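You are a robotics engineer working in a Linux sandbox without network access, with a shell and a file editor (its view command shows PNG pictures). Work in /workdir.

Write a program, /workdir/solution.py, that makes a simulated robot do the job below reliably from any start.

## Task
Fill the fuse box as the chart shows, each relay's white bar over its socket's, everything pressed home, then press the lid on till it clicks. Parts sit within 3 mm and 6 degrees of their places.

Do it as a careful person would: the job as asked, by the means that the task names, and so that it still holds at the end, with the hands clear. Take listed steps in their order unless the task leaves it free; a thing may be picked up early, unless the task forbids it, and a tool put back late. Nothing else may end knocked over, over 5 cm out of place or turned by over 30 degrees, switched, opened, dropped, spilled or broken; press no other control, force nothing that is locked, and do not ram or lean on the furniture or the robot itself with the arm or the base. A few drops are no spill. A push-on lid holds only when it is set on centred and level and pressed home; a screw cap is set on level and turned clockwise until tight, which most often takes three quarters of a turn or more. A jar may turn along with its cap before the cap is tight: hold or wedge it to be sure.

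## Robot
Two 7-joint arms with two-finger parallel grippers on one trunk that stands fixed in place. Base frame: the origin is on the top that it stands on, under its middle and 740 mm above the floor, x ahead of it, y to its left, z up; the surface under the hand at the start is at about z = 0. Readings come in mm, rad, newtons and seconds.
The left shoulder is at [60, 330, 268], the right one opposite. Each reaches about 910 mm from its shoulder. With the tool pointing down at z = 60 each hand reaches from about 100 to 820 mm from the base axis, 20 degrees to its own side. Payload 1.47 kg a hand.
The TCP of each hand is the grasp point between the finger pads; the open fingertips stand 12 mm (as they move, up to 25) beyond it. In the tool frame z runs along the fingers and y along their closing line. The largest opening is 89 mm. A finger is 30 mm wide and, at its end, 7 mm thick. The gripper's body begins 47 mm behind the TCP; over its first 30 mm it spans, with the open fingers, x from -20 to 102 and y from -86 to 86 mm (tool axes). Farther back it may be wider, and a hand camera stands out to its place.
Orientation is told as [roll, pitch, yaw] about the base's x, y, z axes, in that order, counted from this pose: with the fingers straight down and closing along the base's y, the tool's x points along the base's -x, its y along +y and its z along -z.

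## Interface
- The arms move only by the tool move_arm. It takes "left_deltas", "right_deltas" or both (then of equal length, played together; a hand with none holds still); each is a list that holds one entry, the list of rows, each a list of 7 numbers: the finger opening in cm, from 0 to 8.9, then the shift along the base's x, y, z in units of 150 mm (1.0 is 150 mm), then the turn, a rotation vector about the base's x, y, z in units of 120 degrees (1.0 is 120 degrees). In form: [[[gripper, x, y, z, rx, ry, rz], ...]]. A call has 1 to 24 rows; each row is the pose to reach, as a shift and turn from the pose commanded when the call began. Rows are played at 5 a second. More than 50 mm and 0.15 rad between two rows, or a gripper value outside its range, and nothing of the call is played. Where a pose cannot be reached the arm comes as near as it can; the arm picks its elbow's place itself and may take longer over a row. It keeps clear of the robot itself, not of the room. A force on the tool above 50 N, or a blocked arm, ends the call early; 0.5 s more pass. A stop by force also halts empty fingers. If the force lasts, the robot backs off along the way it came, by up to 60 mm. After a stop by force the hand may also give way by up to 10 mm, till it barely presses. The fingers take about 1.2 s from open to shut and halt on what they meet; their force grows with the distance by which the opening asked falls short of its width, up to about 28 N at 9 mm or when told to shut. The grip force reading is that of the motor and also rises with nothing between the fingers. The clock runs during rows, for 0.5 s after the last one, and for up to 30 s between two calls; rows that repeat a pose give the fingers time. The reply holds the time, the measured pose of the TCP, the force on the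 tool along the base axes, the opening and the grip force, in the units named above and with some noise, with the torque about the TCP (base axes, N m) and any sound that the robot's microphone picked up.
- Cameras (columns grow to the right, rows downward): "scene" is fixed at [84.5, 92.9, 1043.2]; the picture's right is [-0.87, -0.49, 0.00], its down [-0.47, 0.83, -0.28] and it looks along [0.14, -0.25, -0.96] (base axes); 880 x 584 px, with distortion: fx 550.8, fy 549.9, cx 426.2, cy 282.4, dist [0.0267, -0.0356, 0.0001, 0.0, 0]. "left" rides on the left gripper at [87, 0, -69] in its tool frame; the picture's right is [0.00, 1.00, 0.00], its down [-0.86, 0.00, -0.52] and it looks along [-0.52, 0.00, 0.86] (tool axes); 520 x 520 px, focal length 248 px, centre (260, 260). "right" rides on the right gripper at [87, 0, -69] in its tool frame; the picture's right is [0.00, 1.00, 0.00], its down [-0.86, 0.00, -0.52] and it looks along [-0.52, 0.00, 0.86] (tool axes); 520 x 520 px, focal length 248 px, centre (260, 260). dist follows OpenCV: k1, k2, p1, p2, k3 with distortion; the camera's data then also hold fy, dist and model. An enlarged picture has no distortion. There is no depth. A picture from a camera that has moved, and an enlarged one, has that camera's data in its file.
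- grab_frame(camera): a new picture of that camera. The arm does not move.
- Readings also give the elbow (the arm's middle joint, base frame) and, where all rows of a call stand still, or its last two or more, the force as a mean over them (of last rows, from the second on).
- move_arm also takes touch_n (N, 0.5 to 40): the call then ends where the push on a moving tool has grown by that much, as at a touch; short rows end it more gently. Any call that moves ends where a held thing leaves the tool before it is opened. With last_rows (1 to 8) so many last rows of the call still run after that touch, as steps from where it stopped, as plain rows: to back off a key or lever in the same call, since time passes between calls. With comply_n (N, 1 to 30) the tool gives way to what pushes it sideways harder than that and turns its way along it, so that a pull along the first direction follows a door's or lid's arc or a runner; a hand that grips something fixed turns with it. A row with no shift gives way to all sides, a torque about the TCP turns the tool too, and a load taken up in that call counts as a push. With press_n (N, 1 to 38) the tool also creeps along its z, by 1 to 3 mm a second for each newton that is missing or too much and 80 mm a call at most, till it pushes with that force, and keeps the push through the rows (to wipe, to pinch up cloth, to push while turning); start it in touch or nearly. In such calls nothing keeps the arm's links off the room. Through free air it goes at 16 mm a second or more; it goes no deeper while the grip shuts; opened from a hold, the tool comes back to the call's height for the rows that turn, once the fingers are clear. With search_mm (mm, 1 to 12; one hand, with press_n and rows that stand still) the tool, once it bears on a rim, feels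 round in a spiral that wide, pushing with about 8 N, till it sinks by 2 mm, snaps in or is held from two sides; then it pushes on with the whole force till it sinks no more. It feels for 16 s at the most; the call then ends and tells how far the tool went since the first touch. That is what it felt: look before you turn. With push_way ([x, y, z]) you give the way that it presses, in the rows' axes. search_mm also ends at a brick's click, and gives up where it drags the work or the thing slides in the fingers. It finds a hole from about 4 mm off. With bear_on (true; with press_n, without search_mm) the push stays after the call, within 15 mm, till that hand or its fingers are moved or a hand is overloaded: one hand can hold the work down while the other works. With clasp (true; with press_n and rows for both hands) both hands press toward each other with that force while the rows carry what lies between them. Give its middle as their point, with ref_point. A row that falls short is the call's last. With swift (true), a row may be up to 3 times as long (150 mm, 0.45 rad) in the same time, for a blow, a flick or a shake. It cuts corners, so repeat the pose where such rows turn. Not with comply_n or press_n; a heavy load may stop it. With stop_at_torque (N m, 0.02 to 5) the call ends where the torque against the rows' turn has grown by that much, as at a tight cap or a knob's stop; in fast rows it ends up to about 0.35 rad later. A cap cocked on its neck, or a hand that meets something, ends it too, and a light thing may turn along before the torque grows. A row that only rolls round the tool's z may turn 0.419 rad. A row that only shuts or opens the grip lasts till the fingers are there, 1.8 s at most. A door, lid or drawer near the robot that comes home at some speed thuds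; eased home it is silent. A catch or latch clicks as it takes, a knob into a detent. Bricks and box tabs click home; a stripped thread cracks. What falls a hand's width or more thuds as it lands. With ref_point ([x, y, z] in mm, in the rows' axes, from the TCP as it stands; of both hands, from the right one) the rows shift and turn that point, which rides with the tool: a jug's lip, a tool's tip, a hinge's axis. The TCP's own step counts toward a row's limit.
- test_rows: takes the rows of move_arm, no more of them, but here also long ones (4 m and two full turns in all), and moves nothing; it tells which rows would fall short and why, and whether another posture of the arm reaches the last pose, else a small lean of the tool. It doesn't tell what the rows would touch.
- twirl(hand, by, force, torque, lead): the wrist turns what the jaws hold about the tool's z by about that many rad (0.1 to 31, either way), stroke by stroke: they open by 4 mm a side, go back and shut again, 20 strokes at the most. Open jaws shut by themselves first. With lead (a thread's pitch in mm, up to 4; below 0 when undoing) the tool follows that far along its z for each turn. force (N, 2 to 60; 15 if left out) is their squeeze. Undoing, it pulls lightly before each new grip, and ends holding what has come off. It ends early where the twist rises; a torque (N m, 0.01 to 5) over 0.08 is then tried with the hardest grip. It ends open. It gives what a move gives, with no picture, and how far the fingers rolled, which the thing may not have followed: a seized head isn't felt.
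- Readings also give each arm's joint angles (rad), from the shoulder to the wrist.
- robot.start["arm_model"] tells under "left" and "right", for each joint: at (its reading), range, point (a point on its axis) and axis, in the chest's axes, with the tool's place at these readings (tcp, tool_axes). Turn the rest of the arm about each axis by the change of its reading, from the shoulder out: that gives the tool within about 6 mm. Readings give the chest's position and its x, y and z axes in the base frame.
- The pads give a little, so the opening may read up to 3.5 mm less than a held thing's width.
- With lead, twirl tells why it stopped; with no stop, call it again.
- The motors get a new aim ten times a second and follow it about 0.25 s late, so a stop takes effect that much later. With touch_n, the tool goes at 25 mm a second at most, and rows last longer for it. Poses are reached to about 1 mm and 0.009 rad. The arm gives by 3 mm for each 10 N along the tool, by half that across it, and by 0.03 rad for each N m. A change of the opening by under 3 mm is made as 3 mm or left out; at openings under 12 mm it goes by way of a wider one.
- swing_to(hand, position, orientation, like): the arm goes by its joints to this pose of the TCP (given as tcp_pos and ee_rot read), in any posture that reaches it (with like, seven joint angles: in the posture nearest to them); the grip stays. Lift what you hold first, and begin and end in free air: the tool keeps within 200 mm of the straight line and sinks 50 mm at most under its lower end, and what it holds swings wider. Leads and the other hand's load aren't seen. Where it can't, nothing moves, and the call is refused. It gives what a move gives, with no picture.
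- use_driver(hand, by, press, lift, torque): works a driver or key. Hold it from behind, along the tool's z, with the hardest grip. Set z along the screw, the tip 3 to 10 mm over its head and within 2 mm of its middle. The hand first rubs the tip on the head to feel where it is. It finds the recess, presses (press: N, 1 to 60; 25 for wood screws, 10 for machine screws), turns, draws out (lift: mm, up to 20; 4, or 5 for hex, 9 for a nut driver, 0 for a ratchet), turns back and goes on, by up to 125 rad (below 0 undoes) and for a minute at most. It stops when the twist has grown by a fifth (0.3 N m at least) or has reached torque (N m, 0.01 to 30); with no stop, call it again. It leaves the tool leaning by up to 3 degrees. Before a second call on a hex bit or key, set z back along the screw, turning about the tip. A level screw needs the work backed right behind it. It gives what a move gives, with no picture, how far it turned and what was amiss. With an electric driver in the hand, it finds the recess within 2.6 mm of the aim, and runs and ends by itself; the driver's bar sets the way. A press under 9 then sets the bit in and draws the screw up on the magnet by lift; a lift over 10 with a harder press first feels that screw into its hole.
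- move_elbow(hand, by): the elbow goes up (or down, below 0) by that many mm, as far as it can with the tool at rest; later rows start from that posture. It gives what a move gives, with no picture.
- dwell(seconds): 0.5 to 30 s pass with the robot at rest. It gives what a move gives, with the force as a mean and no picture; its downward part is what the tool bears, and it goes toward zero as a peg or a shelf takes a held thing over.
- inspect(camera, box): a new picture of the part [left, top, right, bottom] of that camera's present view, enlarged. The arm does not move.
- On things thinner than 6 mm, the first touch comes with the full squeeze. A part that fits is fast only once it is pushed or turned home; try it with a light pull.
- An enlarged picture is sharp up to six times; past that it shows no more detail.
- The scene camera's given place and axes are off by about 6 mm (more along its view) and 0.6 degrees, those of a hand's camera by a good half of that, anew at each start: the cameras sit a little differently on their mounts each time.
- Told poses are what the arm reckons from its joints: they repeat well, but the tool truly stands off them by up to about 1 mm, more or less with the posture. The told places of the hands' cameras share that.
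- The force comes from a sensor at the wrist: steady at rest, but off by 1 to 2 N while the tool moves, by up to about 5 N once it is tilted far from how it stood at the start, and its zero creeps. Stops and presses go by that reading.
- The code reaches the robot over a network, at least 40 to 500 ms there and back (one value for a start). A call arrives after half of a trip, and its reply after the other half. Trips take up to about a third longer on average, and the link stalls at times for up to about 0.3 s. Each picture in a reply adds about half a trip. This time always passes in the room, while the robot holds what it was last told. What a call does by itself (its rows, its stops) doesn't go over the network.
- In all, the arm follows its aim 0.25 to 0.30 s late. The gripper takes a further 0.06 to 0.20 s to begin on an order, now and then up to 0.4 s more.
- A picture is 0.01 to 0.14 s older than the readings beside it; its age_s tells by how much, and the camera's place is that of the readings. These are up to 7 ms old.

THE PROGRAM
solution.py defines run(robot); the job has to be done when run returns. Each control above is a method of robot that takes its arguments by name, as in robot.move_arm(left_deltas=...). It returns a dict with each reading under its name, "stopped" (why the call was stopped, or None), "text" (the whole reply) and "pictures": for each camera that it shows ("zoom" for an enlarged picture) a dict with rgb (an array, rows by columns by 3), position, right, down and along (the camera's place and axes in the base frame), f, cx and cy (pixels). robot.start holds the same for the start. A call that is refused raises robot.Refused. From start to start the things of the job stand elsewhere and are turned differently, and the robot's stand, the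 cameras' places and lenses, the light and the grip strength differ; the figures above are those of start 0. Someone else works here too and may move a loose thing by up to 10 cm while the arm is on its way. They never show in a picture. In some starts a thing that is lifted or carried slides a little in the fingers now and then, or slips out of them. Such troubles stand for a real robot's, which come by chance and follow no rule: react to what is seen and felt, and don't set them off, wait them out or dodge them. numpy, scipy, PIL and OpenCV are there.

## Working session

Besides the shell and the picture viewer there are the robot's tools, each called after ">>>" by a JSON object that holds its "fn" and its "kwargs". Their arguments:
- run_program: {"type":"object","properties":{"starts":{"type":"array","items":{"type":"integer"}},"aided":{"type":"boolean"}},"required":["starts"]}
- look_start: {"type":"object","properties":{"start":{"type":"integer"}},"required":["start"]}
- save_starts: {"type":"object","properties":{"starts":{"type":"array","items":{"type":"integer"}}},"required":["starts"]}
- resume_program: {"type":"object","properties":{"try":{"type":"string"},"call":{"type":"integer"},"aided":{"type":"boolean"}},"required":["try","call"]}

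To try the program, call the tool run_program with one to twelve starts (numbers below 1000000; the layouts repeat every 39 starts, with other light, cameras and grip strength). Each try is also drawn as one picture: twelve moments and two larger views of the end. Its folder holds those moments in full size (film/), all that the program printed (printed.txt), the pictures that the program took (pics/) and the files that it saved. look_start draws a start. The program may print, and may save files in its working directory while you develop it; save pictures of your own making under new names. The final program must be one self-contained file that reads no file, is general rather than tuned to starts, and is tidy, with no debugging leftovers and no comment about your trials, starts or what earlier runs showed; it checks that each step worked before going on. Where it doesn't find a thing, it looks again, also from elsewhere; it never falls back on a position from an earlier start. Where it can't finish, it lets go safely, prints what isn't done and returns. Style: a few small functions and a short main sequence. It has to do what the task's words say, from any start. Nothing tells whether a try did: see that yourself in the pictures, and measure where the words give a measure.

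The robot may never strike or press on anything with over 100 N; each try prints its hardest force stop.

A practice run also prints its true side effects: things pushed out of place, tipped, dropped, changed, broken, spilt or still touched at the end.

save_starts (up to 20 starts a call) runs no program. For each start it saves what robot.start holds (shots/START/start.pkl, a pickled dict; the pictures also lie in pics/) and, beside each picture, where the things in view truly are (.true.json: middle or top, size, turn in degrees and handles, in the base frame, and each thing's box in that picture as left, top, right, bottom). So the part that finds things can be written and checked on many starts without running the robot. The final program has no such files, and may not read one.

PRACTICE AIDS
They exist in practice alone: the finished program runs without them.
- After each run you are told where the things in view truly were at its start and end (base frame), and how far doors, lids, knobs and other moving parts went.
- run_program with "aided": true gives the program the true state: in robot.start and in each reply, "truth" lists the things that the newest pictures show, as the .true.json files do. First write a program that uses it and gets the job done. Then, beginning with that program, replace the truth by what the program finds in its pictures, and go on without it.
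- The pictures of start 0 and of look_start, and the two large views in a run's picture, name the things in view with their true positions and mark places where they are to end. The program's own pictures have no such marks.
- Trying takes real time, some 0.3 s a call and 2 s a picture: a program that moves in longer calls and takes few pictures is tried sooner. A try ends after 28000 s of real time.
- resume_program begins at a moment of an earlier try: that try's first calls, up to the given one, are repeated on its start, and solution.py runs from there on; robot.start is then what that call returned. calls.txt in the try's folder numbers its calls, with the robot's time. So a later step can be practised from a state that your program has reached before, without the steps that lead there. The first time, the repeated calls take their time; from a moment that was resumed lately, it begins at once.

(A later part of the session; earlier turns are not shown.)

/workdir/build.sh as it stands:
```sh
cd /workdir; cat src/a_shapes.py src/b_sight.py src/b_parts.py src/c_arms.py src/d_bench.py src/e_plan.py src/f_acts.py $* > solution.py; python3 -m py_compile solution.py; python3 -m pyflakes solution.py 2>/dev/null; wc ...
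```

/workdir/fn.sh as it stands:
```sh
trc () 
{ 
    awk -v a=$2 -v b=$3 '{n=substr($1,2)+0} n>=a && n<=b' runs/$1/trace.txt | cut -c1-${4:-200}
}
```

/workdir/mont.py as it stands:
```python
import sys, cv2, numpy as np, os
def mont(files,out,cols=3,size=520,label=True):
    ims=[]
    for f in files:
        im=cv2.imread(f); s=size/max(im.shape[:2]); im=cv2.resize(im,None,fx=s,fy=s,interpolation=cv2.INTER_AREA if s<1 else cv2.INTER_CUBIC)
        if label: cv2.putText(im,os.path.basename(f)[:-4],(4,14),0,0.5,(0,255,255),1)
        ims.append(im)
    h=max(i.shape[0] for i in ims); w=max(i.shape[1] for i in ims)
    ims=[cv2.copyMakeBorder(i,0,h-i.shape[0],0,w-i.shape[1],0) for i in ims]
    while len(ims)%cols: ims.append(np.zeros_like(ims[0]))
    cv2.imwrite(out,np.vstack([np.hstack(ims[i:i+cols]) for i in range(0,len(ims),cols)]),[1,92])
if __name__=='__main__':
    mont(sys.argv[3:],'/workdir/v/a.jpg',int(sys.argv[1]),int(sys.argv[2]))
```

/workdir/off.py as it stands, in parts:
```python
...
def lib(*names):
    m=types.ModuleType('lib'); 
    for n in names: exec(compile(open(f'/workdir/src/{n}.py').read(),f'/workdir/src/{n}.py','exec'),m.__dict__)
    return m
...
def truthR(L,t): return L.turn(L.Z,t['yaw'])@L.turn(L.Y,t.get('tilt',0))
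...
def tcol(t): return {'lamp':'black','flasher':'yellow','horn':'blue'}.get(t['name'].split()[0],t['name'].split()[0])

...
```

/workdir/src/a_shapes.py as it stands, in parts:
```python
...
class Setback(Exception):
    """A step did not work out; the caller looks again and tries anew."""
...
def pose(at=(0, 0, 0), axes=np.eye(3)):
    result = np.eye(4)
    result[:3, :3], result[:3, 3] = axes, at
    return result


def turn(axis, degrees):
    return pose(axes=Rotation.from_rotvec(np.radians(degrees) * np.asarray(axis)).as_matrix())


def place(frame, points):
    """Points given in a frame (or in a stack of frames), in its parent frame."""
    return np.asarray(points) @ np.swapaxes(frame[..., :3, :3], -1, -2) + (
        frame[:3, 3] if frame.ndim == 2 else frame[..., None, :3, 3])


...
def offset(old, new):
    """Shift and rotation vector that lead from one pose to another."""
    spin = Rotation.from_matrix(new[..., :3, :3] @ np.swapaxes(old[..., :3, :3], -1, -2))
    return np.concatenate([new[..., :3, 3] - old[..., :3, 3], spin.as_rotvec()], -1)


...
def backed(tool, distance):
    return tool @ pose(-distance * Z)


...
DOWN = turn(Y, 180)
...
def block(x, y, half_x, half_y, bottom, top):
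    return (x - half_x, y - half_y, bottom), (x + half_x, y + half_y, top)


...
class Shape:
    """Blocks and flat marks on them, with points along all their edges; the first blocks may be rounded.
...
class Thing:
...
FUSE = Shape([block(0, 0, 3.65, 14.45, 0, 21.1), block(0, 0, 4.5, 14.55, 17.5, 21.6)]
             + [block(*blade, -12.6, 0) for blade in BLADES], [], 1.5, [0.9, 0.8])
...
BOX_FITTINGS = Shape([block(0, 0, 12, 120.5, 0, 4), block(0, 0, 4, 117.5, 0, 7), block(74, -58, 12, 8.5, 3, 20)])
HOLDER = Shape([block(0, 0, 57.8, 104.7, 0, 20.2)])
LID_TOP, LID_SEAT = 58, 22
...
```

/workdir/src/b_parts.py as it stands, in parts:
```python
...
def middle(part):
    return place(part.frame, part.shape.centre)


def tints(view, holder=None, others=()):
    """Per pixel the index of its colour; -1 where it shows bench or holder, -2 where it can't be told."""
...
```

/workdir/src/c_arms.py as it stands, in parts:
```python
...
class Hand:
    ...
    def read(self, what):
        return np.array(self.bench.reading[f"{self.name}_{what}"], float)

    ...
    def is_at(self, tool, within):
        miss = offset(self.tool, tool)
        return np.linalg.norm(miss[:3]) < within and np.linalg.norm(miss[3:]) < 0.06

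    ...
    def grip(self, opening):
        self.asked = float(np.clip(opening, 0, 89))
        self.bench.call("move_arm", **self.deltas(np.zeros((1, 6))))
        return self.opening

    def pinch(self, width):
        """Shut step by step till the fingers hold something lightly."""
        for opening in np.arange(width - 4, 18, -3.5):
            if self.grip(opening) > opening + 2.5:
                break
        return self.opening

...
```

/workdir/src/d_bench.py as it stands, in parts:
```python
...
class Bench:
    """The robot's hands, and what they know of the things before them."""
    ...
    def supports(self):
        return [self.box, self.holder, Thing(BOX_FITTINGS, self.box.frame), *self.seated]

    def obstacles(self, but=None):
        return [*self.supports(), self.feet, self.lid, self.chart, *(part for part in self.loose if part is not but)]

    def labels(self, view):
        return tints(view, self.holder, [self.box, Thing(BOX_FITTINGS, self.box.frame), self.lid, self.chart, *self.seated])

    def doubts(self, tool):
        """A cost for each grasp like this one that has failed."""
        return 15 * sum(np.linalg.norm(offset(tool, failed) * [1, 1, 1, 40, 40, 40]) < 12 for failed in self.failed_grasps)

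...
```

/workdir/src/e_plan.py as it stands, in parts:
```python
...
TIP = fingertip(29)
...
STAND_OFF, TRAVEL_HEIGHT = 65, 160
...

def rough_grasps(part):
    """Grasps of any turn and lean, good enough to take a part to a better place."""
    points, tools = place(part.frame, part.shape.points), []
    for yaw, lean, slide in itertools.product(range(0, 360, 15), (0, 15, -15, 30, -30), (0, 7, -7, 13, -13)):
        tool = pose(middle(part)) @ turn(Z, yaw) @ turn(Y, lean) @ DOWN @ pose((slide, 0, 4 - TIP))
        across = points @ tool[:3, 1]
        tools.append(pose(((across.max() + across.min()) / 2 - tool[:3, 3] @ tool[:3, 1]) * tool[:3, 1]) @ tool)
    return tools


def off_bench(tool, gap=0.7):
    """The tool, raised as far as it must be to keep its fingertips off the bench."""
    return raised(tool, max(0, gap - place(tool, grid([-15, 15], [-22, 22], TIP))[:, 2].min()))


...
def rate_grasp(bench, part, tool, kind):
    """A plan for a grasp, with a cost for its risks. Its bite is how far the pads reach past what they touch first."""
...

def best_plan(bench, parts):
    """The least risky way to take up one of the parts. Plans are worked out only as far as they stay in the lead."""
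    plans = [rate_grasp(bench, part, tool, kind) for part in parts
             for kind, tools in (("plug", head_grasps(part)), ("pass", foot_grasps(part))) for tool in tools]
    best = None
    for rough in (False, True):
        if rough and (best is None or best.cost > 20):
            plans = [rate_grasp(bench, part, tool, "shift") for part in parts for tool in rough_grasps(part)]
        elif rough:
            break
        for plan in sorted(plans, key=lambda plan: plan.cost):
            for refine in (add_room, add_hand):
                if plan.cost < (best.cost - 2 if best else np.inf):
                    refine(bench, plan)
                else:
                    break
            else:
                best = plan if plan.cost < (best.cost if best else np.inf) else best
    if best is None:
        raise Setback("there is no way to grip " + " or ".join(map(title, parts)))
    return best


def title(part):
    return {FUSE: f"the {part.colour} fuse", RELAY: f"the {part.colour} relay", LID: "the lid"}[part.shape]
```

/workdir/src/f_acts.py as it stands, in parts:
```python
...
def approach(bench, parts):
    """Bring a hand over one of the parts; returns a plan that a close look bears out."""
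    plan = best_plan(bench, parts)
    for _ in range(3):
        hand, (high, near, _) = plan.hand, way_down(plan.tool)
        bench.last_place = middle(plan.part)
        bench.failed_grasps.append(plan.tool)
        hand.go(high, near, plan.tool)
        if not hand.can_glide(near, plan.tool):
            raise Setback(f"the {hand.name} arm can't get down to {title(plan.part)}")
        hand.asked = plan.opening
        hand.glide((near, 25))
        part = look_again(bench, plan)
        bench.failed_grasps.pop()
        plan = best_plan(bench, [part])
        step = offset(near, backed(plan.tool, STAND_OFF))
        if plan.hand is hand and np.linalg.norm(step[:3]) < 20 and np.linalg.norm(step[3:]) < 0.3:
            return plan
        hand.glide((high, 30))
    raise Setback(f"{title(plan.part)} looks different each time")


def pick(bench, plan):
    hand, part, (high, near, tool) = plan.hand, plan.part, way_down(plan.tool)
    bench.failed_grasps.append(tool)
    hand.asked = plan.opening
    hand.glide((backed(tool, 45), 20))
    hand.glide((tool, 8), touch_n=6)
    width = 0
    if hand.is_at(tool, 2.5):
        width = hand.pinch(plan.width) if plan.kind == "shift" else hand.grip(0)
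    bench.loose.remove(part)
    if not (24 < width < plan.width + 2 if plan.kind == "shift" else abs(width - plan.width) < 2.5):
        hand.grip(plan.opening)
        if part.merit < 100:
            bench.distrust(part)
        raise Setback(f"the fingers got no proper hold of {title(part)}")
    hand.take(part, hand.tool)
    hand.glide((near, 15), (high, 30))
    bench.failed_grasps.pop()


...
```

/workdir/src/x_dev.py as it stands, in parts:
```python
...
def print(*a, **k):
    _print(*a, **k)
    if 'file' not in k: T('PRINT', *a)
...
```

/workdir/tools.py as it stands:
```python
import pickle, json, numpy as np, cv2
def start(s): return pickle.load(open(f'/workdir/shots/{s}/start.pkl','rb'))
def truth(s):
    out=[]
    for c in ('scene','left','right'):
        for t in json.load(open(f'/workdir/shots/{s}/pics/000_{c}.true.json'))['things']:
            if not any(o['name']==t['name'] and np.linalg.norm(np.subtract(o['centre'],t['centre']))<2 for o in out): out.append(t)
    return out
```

```bash
cd /workdir; . ./fn.sh; grep -nE "PRINT" runs/019_start9/trace.txt | cut -c1-90 | head -5; grep -E "red fuse|refused" runs/019_start9/trace.txt | cut -c1-150 | tail -42 | head -30; grep -B4 "no proper hold" runs/019_start9/trace.txt runs/019_start11/trace.txt runs/019_start29/trace.txt -h | grep -E "move|grip|PRINT" | cut -c1-170
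```

```text
106:[223 457s] PRINT Setback: the fingers got no proper hold of the green fuse
166:[351 725s] PRINT Setback: the fingers got no proper hold of the red fuse
236:[486 1013s] PRINT Setback: the fingers got no proper hold of the red fuse
245:[505 1059s] PRINT Setback: the red fuse looks different each time
253:[520 1097s] PRINT Setback: the red fuse looks different each time
[490 1017s]   recognise the red fuse [ 308.  -110.6    4.2] [-108.3   87.    -0. ] merit 123 0.80 1.3s vs red blade fuse [ 0.9  0.2 -0.1] tilt 87
[490 1017s] plan the red fuse shift right [308.6 -98.4  27.8] [90. 15. -0.] open 49 w 35.8 cost 27.9 2.4s
[494 1029s]   recognise the red fuse [ 308.  -110.5    4.2] [-108.6   87.    -0. ] merit 129 0.83 1.3s vs red blade fuse [ 0.9  0.3 -0.1] tilt 87
[494 1029s] plan the red fuse shift right [ 309.3 -105.2   27.8] [-105.  -15.    0.] open 39 w 30.3 cost 26.1 1.7s
[499 1041s]   recognise the red fuse [ 307.6 -110.7    4.2] [-108.5   87.     0. ] merit 77 0.80 1.3s vs red blade fuse [ 0.6  0.1 -0.1] tilt 87
[499 1041s] plan the red fuse shift right [308.2 -98.5  27.8] [90. 15. -0.] open 49 w 35.9 cost 27.6 2.4s
[504 1054s]   recognise the red fuse [ 308.  -110.5    4.2] [-108.6   87.    -0. ] merit 129 0.82 1.4s vs red blade fuse [ 0.9  0.3 -0.1] tilt 87
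[504 1054s] plan the red fuse shift right [ 309.3 -105.2   27.8] [-105.  -15.    0.] open 39 w 30.3 cost 26.3 1.8s
[505 1059s] PRINT Setback: the red fuse looks different each time
[505 1059s] plan the red fuse shift right [ 309.3 -105.2   27.8] [-105.  -15.    0.] open 39 w 30.3 cost 26.2 1.7s
[509 1067s]   recognise the red fuse [ 307.5 -110.7    4.2] [-108.4   87.    -0. ] merit 71 0.80 1.3s vs red blade fuse [ 0.4  0.1 -0.1] tilt 87
[509 1067s] plan the red fuse shift right [308.  -98.5  27.8] [90. 15. -0.] open 49 w 35.8 cost 27.6 2.4s
[514 1080s]   recognise the red fuse [ 307.8 -110.3    4.2] [-108.5   87.    -0. ] merit 130 0.83 1.3s vs red blade fuse [ 0.7  0.5 -0.1] tilt 87
[514 1080s] plan the red fuse shift right [ 309.1 -105.    27.8] [-105.  -15.    0.] open 39 w 30.3 cost 25.4 1.5s
[519 1091s]   recognise the red fuse [ 307.6 -110.9    4.2] [-108.4   87.    -0. ] merit 81 0.81 1.3s vs red blade fuse [ 0.5 -0.1 -0.1] tilt 87
[519 1091s] plan the red fuse shift right [308.1 -98.7  27.8] [90. 15. -0.] open 49 w 35.8 cost 27.2 2.5s
[520 1097s] PRINT Setback: the red fuse looks different each time
[520 1097s] plan the red fuse shift right [308.1 -98.7  27.8] [90. 15. -0.] open 49 w 35.8 cost 27.0 2.4s
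[524 1106s]   recognise the red fuse [ 308.  -110.4    4.2] [-108.6   87.    -0. ] merit 127 0.82 1.3s vs red blade fuse [ 1.   0.3 -0.1] tilt 87
[524 1106s] plan the red fuse shift right [ 309.4 -105.2   27.8] [-105.  -15.    0.] open 39 w 30.3 cost 25.9 1.6s
[529 1118s]   recognise the red fuse [ 307.9 -110.7    4.2] [-108.3   87.     0. ] merit 79 0.80 1.3s vs red blade fuse [ 0.8  0.1 -0.1] tilt 87
[529 1118s] plan the red fuse shift right [308.5 -98.5  27.8] [90. 15. -0.] open 49 w 35.8 cost 27.4 2.5s
[534 1130s]   recognise the red fuse [ 308.1 -110.4    4.2] [-108.5   87.    -0. ] merit 127 0.82 1.3s vs red blade fuse [ 1.   0.4 -0.1] tilt 87
[534 1130s] plan the red fuse shift right [ 309.4 -105.1   27.8] [-105.  -15.    0.] open 39 w 30.3 cost 25.8 1.6s
[535 1135s] PRINT Setback: the red fuse looks different each time
[535 1135s] plan the red fuse shift right [ 309.4 -105.1   27.8] [-105.  -15.    0.] open 39 w 30.3 cost 25.6 1.5s
[539 1143s]   recognise the red fuse [ 307.7 -110.7    4.2] [-108.6   87.    -0. ] merit 79 0.80 1.3s vs red blade fuse [ 0.6  0.1 -0.1] tilt 87
[539 1143s] plan the red fuse shift right [308.3 -98.5  27.8] [90. 15. -0.] open 49 w 35.9 cost 27.6 2.4s
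[544 1156s]   recognise the red fuse [ 308.2 -110.5    4.2] [-108.5   87.    -0. ] merit 127 0.82 1.4s vs red blade fuse [ 1.1  0.3 -0.1] tilt 87
[544 1156s] plan the red fuse shift right [ 309.5 -105.2   27.8] [-105.  -15.    0.] open 39 w 30.3 cost 26.1 1.8s
[221 451s]  move right {'touch_n': 6} [396.3  15.4  26. ] F [0.1 0.3 0.7] open 42.9  []
[222 455s]  grip right 0.0 22.5 [0.2 0.3 0. ]
[223 457s] PRINT Setback: the fingers got no proper hold of the green fuse
[350 721s]  move left {'touch_n': 6} [ 310.3 -104.1   27.9] F [ 0.5  0.7 -1.3] open 39.3 the force on the tool changed by as much []
[351 725s] PRINT Setback: the fingers got no proper hold of the red fuse
[485 1010s]  move right {'touch_n': 6} [ 307.9 -110.1   45.6] F [0.5 0.  0.4] open 42.9 the force on the tool changed by as much []
[486 1013s] PRINT Setback: the fingers got no proper hold of the red fuse
[354 784s]  move right {'touch_n': 6} [414.   16.7  26.5] F [0.3 0.1 0. ] open 42.9  []
[355 789s]  grip right 0.0 22.7 [0.3 0.  0.1]
[356 791s] PRINT Setback: the fingers got no proper hold of the red fuse
[151 267s]  move left {'touch_n': 6} [423.  192.8  26.2] F [-0.2  0.2 -0.2] open 40.9  []
[152 271s]  grip left 0.0 17.7 [0.  0.5 0. ]
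[153 272s] PRINT Setback: the fingers got no proper hold of the red fuse
```

```bash
cd /workdir && grep -E "blue relay|refused" runs/019_start11/trace.txt | cut -c1-150 | head -24; echo; grep -B12 "slipped" runs/019_start2/trace.txt | cut -c1-170; cat runs/019_start*/trace.txt | grep -c "search_mm"; cat runs/019_start*/trace.txt | grep -c "'press_n': 12"; cat runs/019_start*/trace.txt | grep -c "'press_n': 28"
```

```text
[36 78s]   recognise the blue relay [247.8 -56.   24.4] [-118.2   -0.     0. ] merit 121 0.82 2.2s vs horn relay [ 0.8  0.  -0.5] tilt 0
[123 288s] plan the blue relay plug left [247.8 -56.   44.9] [-118.2   -0.     0. ] open 41 w 28.0 cost 12.6 0.3s
[127 292s]   recognise the blue relay [246.6 -55.6  24.4] [61.9  0.  -0. ] merit 106 0.73 2.1s vs horn relay [-0.4  0.4 -0.5] tilt 0
[127 292s] plan the blue relay plug left [246.6 -55.6  44.9] [61.9  0.  -0. ] open 41 w 28.0 cost 12.6 0.3s
[132 304s]   recognise the blue relay [246.4 -56.2  24.4] [-118.1   -0.     0. ] merit 131 0.84 2.2s vs horn relay [-0.6 -0.2 -0.5] tilt 0
[132 304s] plan the blue relay plug left [246.4 -56.2  44.9] [-118.1   -0.     0. ] open 34 w 28.0 cost 11.6 0.3s
[137 315s]   recognise the blue relay [246.5 -55.6  24.4] [62.1 -0.  -0. ] merit 111 0.74 2.3s vs horn relay [-0.5  0.4 -0.5] tilt 0
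[137 315s] plan the blue relay plug left [246.5 -55.6  44.9] [62.1 -0.  -0. ] open 41 w 28.0 cost 12.7 0.3s
[138 320s] PRINT Setback: the blue relay looks different each time
[138 320s] plan the blue relay plug left [246.5 -55.6  44.9] [62.1 -0.  -0. ] open 41 w 28.0 cost 12.6 0.3s
[142 327s]   recognise the blue relay [246.6 -56.3  24.4] [-118.   -0.    0.] merit 132 0.84 2.2s vs horn relay [-0.4 -0.3 -0.5] tilt 0
[142 327s] plan the blue relay plug left [246.6 -56.3  44.9] [-118.   -0.    0.] open 34 w 28.0 cost 11.0 0.3s
[147 338s]   recognise the blue relay [246.4 -55.4  24.4] [62.  0. -0.] merit 108 0.73 2.2s vs horn relay [-0.6  0.6 -0.5] tilt 0
[147 338s] plan the blue relay plug left [246.4 -55.4  44.9] [62.  0. -0.] open 41 w 28.0 cost 12.7 0.3s
[152 350s]   recognise the blue relay [246.5 -56.1  24.4] [-117.9   -0.     0. ] merit 131 0.84 2.2s vs horn relay [-0.5 -0.1 -0.5] tilt 0
[152 350s] plan the blue relay plug left [246.5 -56.1  44.9] [-117.9   -0.     0. ] open 34 w 28.0 cost 11.5 0.3s
[153 355s] PRINT Setback: the blue relay looks different each time
[153 355s] plan the blue relay plug left [246.5 -56.1  44.9] [-117.9   -0.     0. ] open 34 w 28.0 cost 11.4 0.3s
[157 362s]   recognise the blue relay [246.5 -55.6  24.4] [62. -0. -0.] merit 110 0.74 2.2s vs horn relay [-0.5  0.4 -0.5] tilt 0
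[157 362s] plan the blue relay plug left [246.5 -55.6  44.9] [62. -0. -0.] open 41 w 28.0 cost 12.6 0.3s
[162 373s]   recognise the blue relay [246.4 -56.3  24.4] [-118.   -0.    0.] merit 131 0.84 2.2s vs horn relay [-0.6 -0.3 -0.5] tilt 0
[162 373s] plan the blue relay plug left [246.4 -56.3  44.9] [-118.   -0.    0.] open 34 w 28.0 cost 10.5 0.3s
[167 384s]   recognise the blue relay [246.4 -55.7  24.4] [62. -0. -0.] merit 102 0.70 10.7s vs horn relay [-0.6  0.3 -0.5] tilt 0
[167 384s] plan the blue relay plug left [246.4 -55.7  44.9] [62. -0. -0.] open 41 w 28.0 cost 12.4 0.3s

[87 179s]   recognise the black relay [ 386.4 -210.8   14. ] [108.1   0.   90. ] merit 149 0.83 1.8s vs lamp relay [-0.2 -0.6  0. ] tilt 90
[87 179s] plan the black relay shift left [ 386.4 -210.8   35. ] [15.  0.  0.] open 42 w 29.3 cost 18.6 0.1s
[94 194s]   recognise the black relay [ 386.7 -210.1   14. ] [107.7   0.   90. ] merit 144 0.81 1.9s vs lamp relay [ 0.1  0.1 -0. ] tilt 90
[94 194s] plan the black relay shift left [ 386.7 -210.1   35. ] [-165.    0.    0.] open 42 w 29.1 cost 17.7 0.1s
[99 204s]   recognise the black relay [ 386.4 -210.8   14. ] [107.7   0.   90. ] merit 129 0.83 1.8s vs lamp relay [-0.2 -0.6  0. ] tilt 90
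[99 204s] plan the black relay shift left [ 386.4 -210.8   35. ] [15.  0.  0.] open 42 w 29.1 cost 17.7 0.1s
[100 208s] PRINT Setback: the black relay looks different each time
[100 208s] plan the black relay shift left [ 386.4 -210.8   35. ] [15.  0.  0.] open 42 w 29.1 cost 17.6 0.2s
[104 214s]   recognise the black relay [ 386.5 -210.3   14. ] [107.8   0.   90. ] merit 142 0.81 1.9s vs lamp relay [-0.1 -0.1 -0. ] tilt 90
[104 214s] plan the black relay shift left [ 386.5 -210.3   35. ] [15.  0.  0.] open 42 w 29.2 cost 17.3 0.1s
[106 218s]  move left {'touch_n': 6} [ 385.7 -210.    34.4] F [-0.4  0.5 -0.6] open 42.1  []
[107 222s]  grip left 28.4 7.2 [-7.6 12.9  5.9]
[108 224s] PRINT Setback: the black relay slipped from the left hand
7
70
2
```

```bash
cd /workdir && . ./fn.sh; trc 019_start9 340 351 170; trc 019_start9 476 486 170; trc 019_start9 1 30 170 | grep calib; python3 mont.py 3 480 $(ls runs/019_start9/o034[0-9]_rec.jpg | tail -1) $(ls runs/019_start9/o048[0-4]_rec.jpg | tail -1) runs/019_start2/o0104_rec.jpg
```

```text
[340 699s]  move left {'press_n': 12, 'comply_n': 1.5} [ 244.8 -242.6   87.6] F [ 0.6  2.4 10.2] open 29.1  []
[341 702s]  move left {'press_n': 23, 'comply_n': 1.5} [ 245.1 -242.8   80.8] F [ 0.1  2.4 21.7] open 29.1  ['heard: snap']
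[344 709s] plan the red fuse shift left [ 308.  -110.1   25.2] [75. -0.  0.] open 43 w 30.4 cost 25.5 3.0s
[348 716s]   recognise the red fuse [ 307.7 -111.1    4.2] [-108.5   87.     0. ] merit 92 0.79 1.3s vs red blade fuse [ 0.7 -0.3 -0.1] tilt 87
[348 716s] plan the red fuse shift left [ 309.5 -104.3   25.2] [75. -0.  0.] open 39 w 30.3 cost 26.5 2.4s
[350 721s]  move left {'touch_n': 6} [ 310.3 -104.1   27.9] F [ 0.5  0.7 -1.3] open 39.3 the force on the tool changed by as much []
[351 725s] PRINT Setback: the fingers got no proper hold of the red fuse
[478 995s]   recognise the red fuse [ 307.7 -110.6    4.2] [-108.4   87.     0. ] merit 80 0.81 1.3s vs red blade fuse [ 0.6  0.2 -0.1] tilt 87
[478 995s] plan the red fuse shift right [ 307.6 -110.6   25.2] [-105.   -0.    0.] open 43 w 30.3 cost 27.4 2.3s
[483 1005s]   recognise the red fuse [ 307.9 -110.3    4.2] [-108.3   87.     0. ] merit 119 0.81 1.3s vs red blade fuse [ 0.8  0.5 -0.1] tilt 87
[483 1005s] plan the red fuse shift right [ 307.8 -110.3   25.2] [-105.   -0.    0.] open 43 w 30.2 cost 25.8 1.8s
[485 1010s]  move right {'touch_n': 6} [ 307.9 -110.1   45.6] F [0.5 0.  0.4] open 42.9 the force on the tool changed by as much []
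[486 1013s] PRINT Setback: the fingers got no proper hold of the red fuse
[23 51s] calib left [ 272.4 -240.3    0. ] [ 0.3 -0.   0. ] [-2.5  0.2 -7.8 -0.1  0.1  0.1]
```

View /workdir/v/a.jpg

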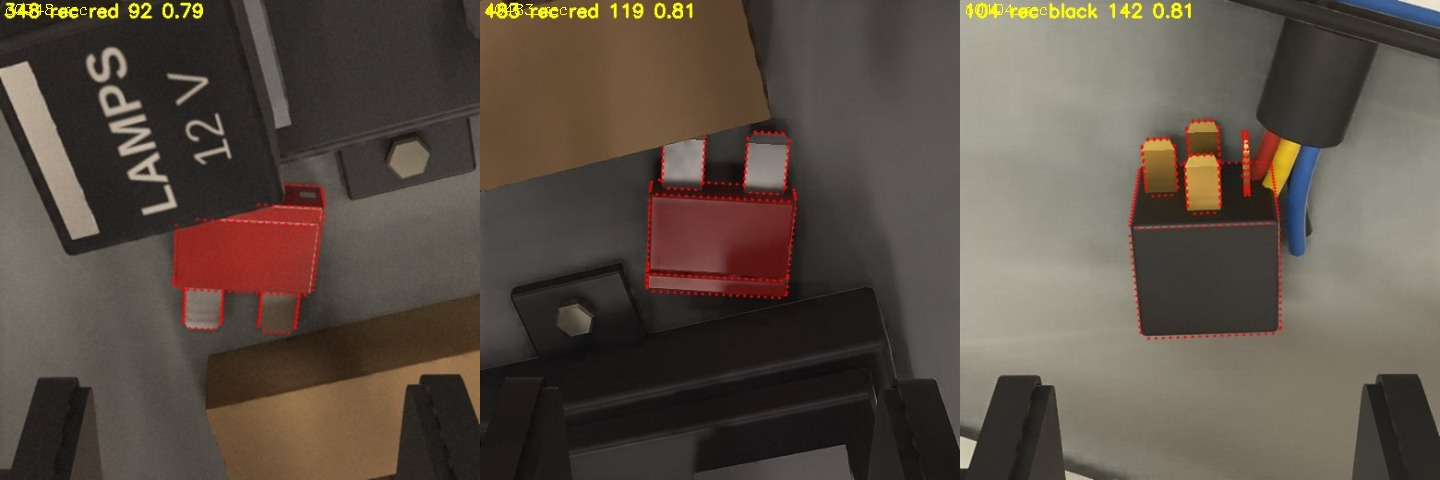

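```bash
cd /workdir && python3 - <<'E'
s=open('src/a_shapes.py').read()
s=s.replace("HOLDER = Shape(","WIRES = Shape([block(97, -58, 11, 9.5, 0, 14)])\nHOLDER = Shape(")
open('src/a_shapes.py','w').write(s)
s=open('src/d_bench.py').read()
old=s[s.index("    def obstacles("):s.index("    def doubts(")]
s=s.replace(old,'''    def obstacles(self, but=None):
        return [*self.supports(), Thing(WIRES, self.box.frame), self.feet, self.lid, self.chart,
                *(part for part in self.loose if part is not but)]

    def labels(self, view):
        fittings = [Thing(shape, self.box.frame) for shape in (BOX_FITTINGS, WIRES)]
        return tints(view, self.holder, [self.box, *fittings, self.lid, self.chart, *self.seated])

''')
open('src/d_bench.py','w').write(s)
s=open('src/e_plan.py').read()
old=s[s.index("def rough_grasps"):s.index("def off_bench")]
s=s.replace(old,'''def rough_grasps(part):
    """Grasps of any turn, lean and depth, good enough to take a part to a better place."""
    points, tools = place(part.frame, part.shape.points), []
    side = part.frame[:3, np.abs(part.frame[2, :2]).argmin()]
    for yaw, lean, slide, depth in itertools.product(
            np.degrees(np.arctan2(side[1], side[0])) + np.arange(0, 360, 15), (0, 15, -15, 30, -30),
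            (0, 4, -4, 8, -8, 13, -13), (4, -0.5 if part.shape is FUSE else -4)):
        tool = pose(middle(part)) @ turn(Z, yaw) @ turn(Y, lean) @ DOWN @ pose((slide, 0, depth - TIP))
        across = points @ tool[:3, 1]
        tools.append(pose(((across.max() + across.min()) / 2 - tool[:3, 3] @ tool[:3, 1]) * tool[:3, 1]) @ tool)
    return tools


''')
old=s[s.index("def best_plan"):s.index("def title")]
s=s.replace(old,'''def is_near(tool, other):
    step = offset(tool, other)
    return np.linalg.norm(step[:3]) < 20 and np.linalg.norm(step[3:]) < 0.3


def best_plan(bench, parts, old=None, loyalty=0):
    """The least risky way to take up one of the parts; loyalty is the cost of straying from an old plan.
    Plans are worked out only as far as they stay in the lead."""
    best = SimpleNamespace(cost=np.inf)
    for kind, grasps in (("plug", head_grasps), ("pass", foot_grasps), ("shift", rough_grasps)):
        if kind == "shift" and best.cost < 20:
            break
        plans = [rate_grasp(bench, part, tool, kind) for part in parts for tool in grasps(part)]
        for plan in plans:
            plan.cost += loyalty * bool(old and not is_near(old.tool, plan.tool))
        for plan in sorted(plans, key=lambda plan: plan.cost):
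            for refine in (add_room, add_hand):
                if plan.cost >= best.cost - 1.5:
                    break
                refine(bench, plan)
            else:
                best = plan if plan.cost < best.cost else best
    if np.isinf(best.cost):
        raise Setback("there is no way to grip " + " or ".join(map(title, parts)))
    return best


''')
open('src/e_plan.py','w').write(s)
s=open('src/f_acts.py').read()
s=s.replace("    for _ in range(3):\n        hand, (high, near, _) = plan.hand","    for loyalty in (5, 10, 20):\n        hand, (high, near, _) = plan.hand")
s=s.replace('''        plan = best_plan(bench, [part])
        step = offset(near, backed(plan.tool, STAND_OFF))
        if plan.hand is hand and np.linalg.norm(step[:3]) < 20 and np.linalg.norm(step[3:]) < 0.3:
''','''        old, plan = plan, best_plan(bench, [part], plan, loyalty)
        if plan.hand is hand and is_near(old.tool, plan.tool):
''')
s=s.replace('''    width = 0
    if hand.is_at(tool, 2.5):
        width = hand.pinch(plan.width) if plan.kind == "shift" else hand.grip(0)
''','''    width = 0
    if hand.is_at(tool, 4.5 if plan.kind == "shift" else 2.5):
        width = hand.pinch(plan.width) if plan.width > 33 else hand.grip(0)
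''')
open('src/f_acts.py','w').write(s)
E
grep -h -A3 "plan.*shift" runs/019_start*/trace.txt | grep -E " grip" | cut -c1-80; cat > t21.py <<'E'
from off import *
import tools
L=lib('a_shapes','b_sight','b_parts','c_arms','d_bench','e_plan','f_acts')
class R: Refused=Exception
def bench(s,by,bx=272):
    R.start=tools.start(s); b=L.Bench(R); T=tools.truth(s)
    b.box=L.Thing(L.BOX,L.pose((bx,by,0))); b.holder=L.Thing(L.HOLDER,L.pose((bx-6.7,by+264,0)))
    t=[t for t in T if 'lid' in t['name']][0]; b.lid=L.Thing(L.LID,L.pose([*t['centre'][:2],0])@L.turn(L.Z,t['yaw']-90))
    t=[t for t in T if 'chart' in t['name']][0]; b.chart=L.Thing(L.CHART,L.pose([*t['centre'][:2],0])@L.turn(L.Z,t['yaw']+90)@L.pose((-96.5,0,0))@L.CHART_SLOPE)
    b.empty=[L.Thing(L.FUSE,b.box.frame@L.pose(p)@L.turn(L.Z,90),c) for p,c in zip(L.FUSE_SOCKETS,'yellow red green blue orange green white'.split())]
    b.seated=[L.Thing(L.RELAY,b.box.frame@L.pose(p)) for p in L.RELAY_SOCKETS]
    b.loose=[L.Thing(L.FUSE,L.pose(t['centre'])@truthR(L,t)@L.pose((0,0,-4.45)),tcol(t)) for t in T if 'blade' in t['name']]
    return b
if __name__=='__main__':
    b=bench(9,-240)
    for p in b.loose:
        t=time.time(); q=L.best_plan(b,[p]); print(L.title(p),q.kind,q.hand.name,q.tool[:3,3],np.degrees(L.Rotation.from_matrix((q.tool@L.DOWN)[:3,:3]).as_euler('ZYX')),q.opening,round(q.width,1),round(q.cost,1),round(time.time()-t,1))
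E
python3 t21.py
```

```text
[294 658s]  grip left 29.2 15.8 [ 0.3 -0.2 -0.1]
[337 754s]  grip right 29.2 7.1 [ 0.3 -0.2 -0.1]
[429 960s]  grip left 33.9 12.1 [0.  0.1 3.5]
[103 235s]  grip right 28.1 8.8 [0.3 0.2 0.4]
[134 302s]  grip right 34.8 7.9 [0.  0.2 0.3]
[359 701s]  grip left 29.2 11.4 [ 0.8 -0.5  0.4]
[107 222s]  grip left 28.4 7.2 [-7.6 12.9  5.9]
[159 328s]  grip right 36.5 8.6 [-0.5 -0.8  2.3]
[295 584s]  grip right 29.7 7.0 [-0.7  0.1  0.1]
[339 665s]  grip left 29.2 18.2 [-0.1  0.3 -0.3]
[382 747s]  grip right 29.7 13.9 [0.1 0.5 0.5]
[425 832s]  grip left 34.0 15.8 [-0.1 -0.1  0.1]
[309 540s]  grip right 34.0 5.9 [-0.6  0.   0.8]
[310 541s]  grip right 34.0 15.7 [-0.2  0.  -0.4]
[351 622s]  grip left 30.0 8.4 [-0.3  0.   0.3]
[331 585s]  grip right 34.1 6.7 [-0.3  0.3  1. ]
[332 586s]  grip right 34.1 21.8 [-0.2  0.2  0.8]
[209 429s]  grip right 29.1 16.3 [0.3 0.  0.3]
[263 538s]  grip left 29.6 12.7 [ 0.3  1.3 -0.5]
[307 632s]  grip left 34.1 8.2 [ 0.2  0.8 -0.9]
[308 634s]  grip left 34.1 27.1 [ 0.2  0.8 -0.4]
[421 877s]  grip left 34.1 15.3 [ 0.5  0.6 -1.4]
the yellow fuse pass left [167.12 -55.52  26.47] [86. -3.  0.] 42 29.1 2.8 0.1
the red fuse shift right [ 308.38 -106.8    25.34] [-109.   -0.    0.] 42 29.1 19.4 1.0
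the green fuse pass left [420.7  125.38  26.47] [-65.  -3.  -0.] 42 29.1 3.1 0.1
the blue fuse shift left [186.    47.12  25.34] [-4. -0. -0.] 47 34.4 23.2 1.7
the orange fuse shift left [ 153.72 -254.63   27.85] [173. -15.   0.] 47 34.4 22.5 2.2
the green fuse shift right [69.93 70.72 28.97] [14. 30. -0.] 42 29.1 21.5 1.4
the white fuse pass left [ 368.4  -152.33   26.47] [132.  -3.   0.] 35 29.1 9.0 0.2
```

```bash
cd /workdir; ls; wc -l src/*.py; cat build.sh fn.sh
```

```text
__pycache__
both.sh
box1.pkl
build.sh
dev.py
fn.sh
geo.py
geo1.pkl
kin.py
m1.py
m2.py
m3.py
measure.py
mont.py
off.py
pics
runs
shots
show.py
solution.py
src
start0
t1.py
t10.py
t11.py
t12.py
t13.py
t14.py
t15.py
t16.py
t17.py
t18.py
t19.py
t2.py
t20.py
t21.py
t3.py
t4.py
t5.py
t6.py
t7.py
t8.py
t9.py
tools.py
v
  228 src/a_shapes.py
  121 src/b_parts.py
  228 src/b_sight.py
  284 src/c_arms.py
  190 src/d_bench.py
  134 src/e_plan.py
  369 src/f_acts.py
   23 src/x_bench.py
   48 src/x_collect.py
   89 src/x_dev.py
    6 src/x_lidonly.py
   25 src/x_probe.py
    6 src/x_probe2.py
   10 src/x_res.py
 1761 total
cd /workdir; cat src/a_shapes.py src/b_sight.py src/b_parts.py src/c_arms.py src/d_bench.py src/e_plan.py src/f_acts.py $* > solution.py; python3 -m py_compile solution.py; python3 -m pyflakes solution.py 2>/dev/null; wc -l solution.py
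trc () 
{ 
    awk -v a=$2 -v b=$3 '{n=substr($1,2)+0} n>=a && n<=b' runs/$1/trace.txt | cut -c1-${4:-200}
}
```

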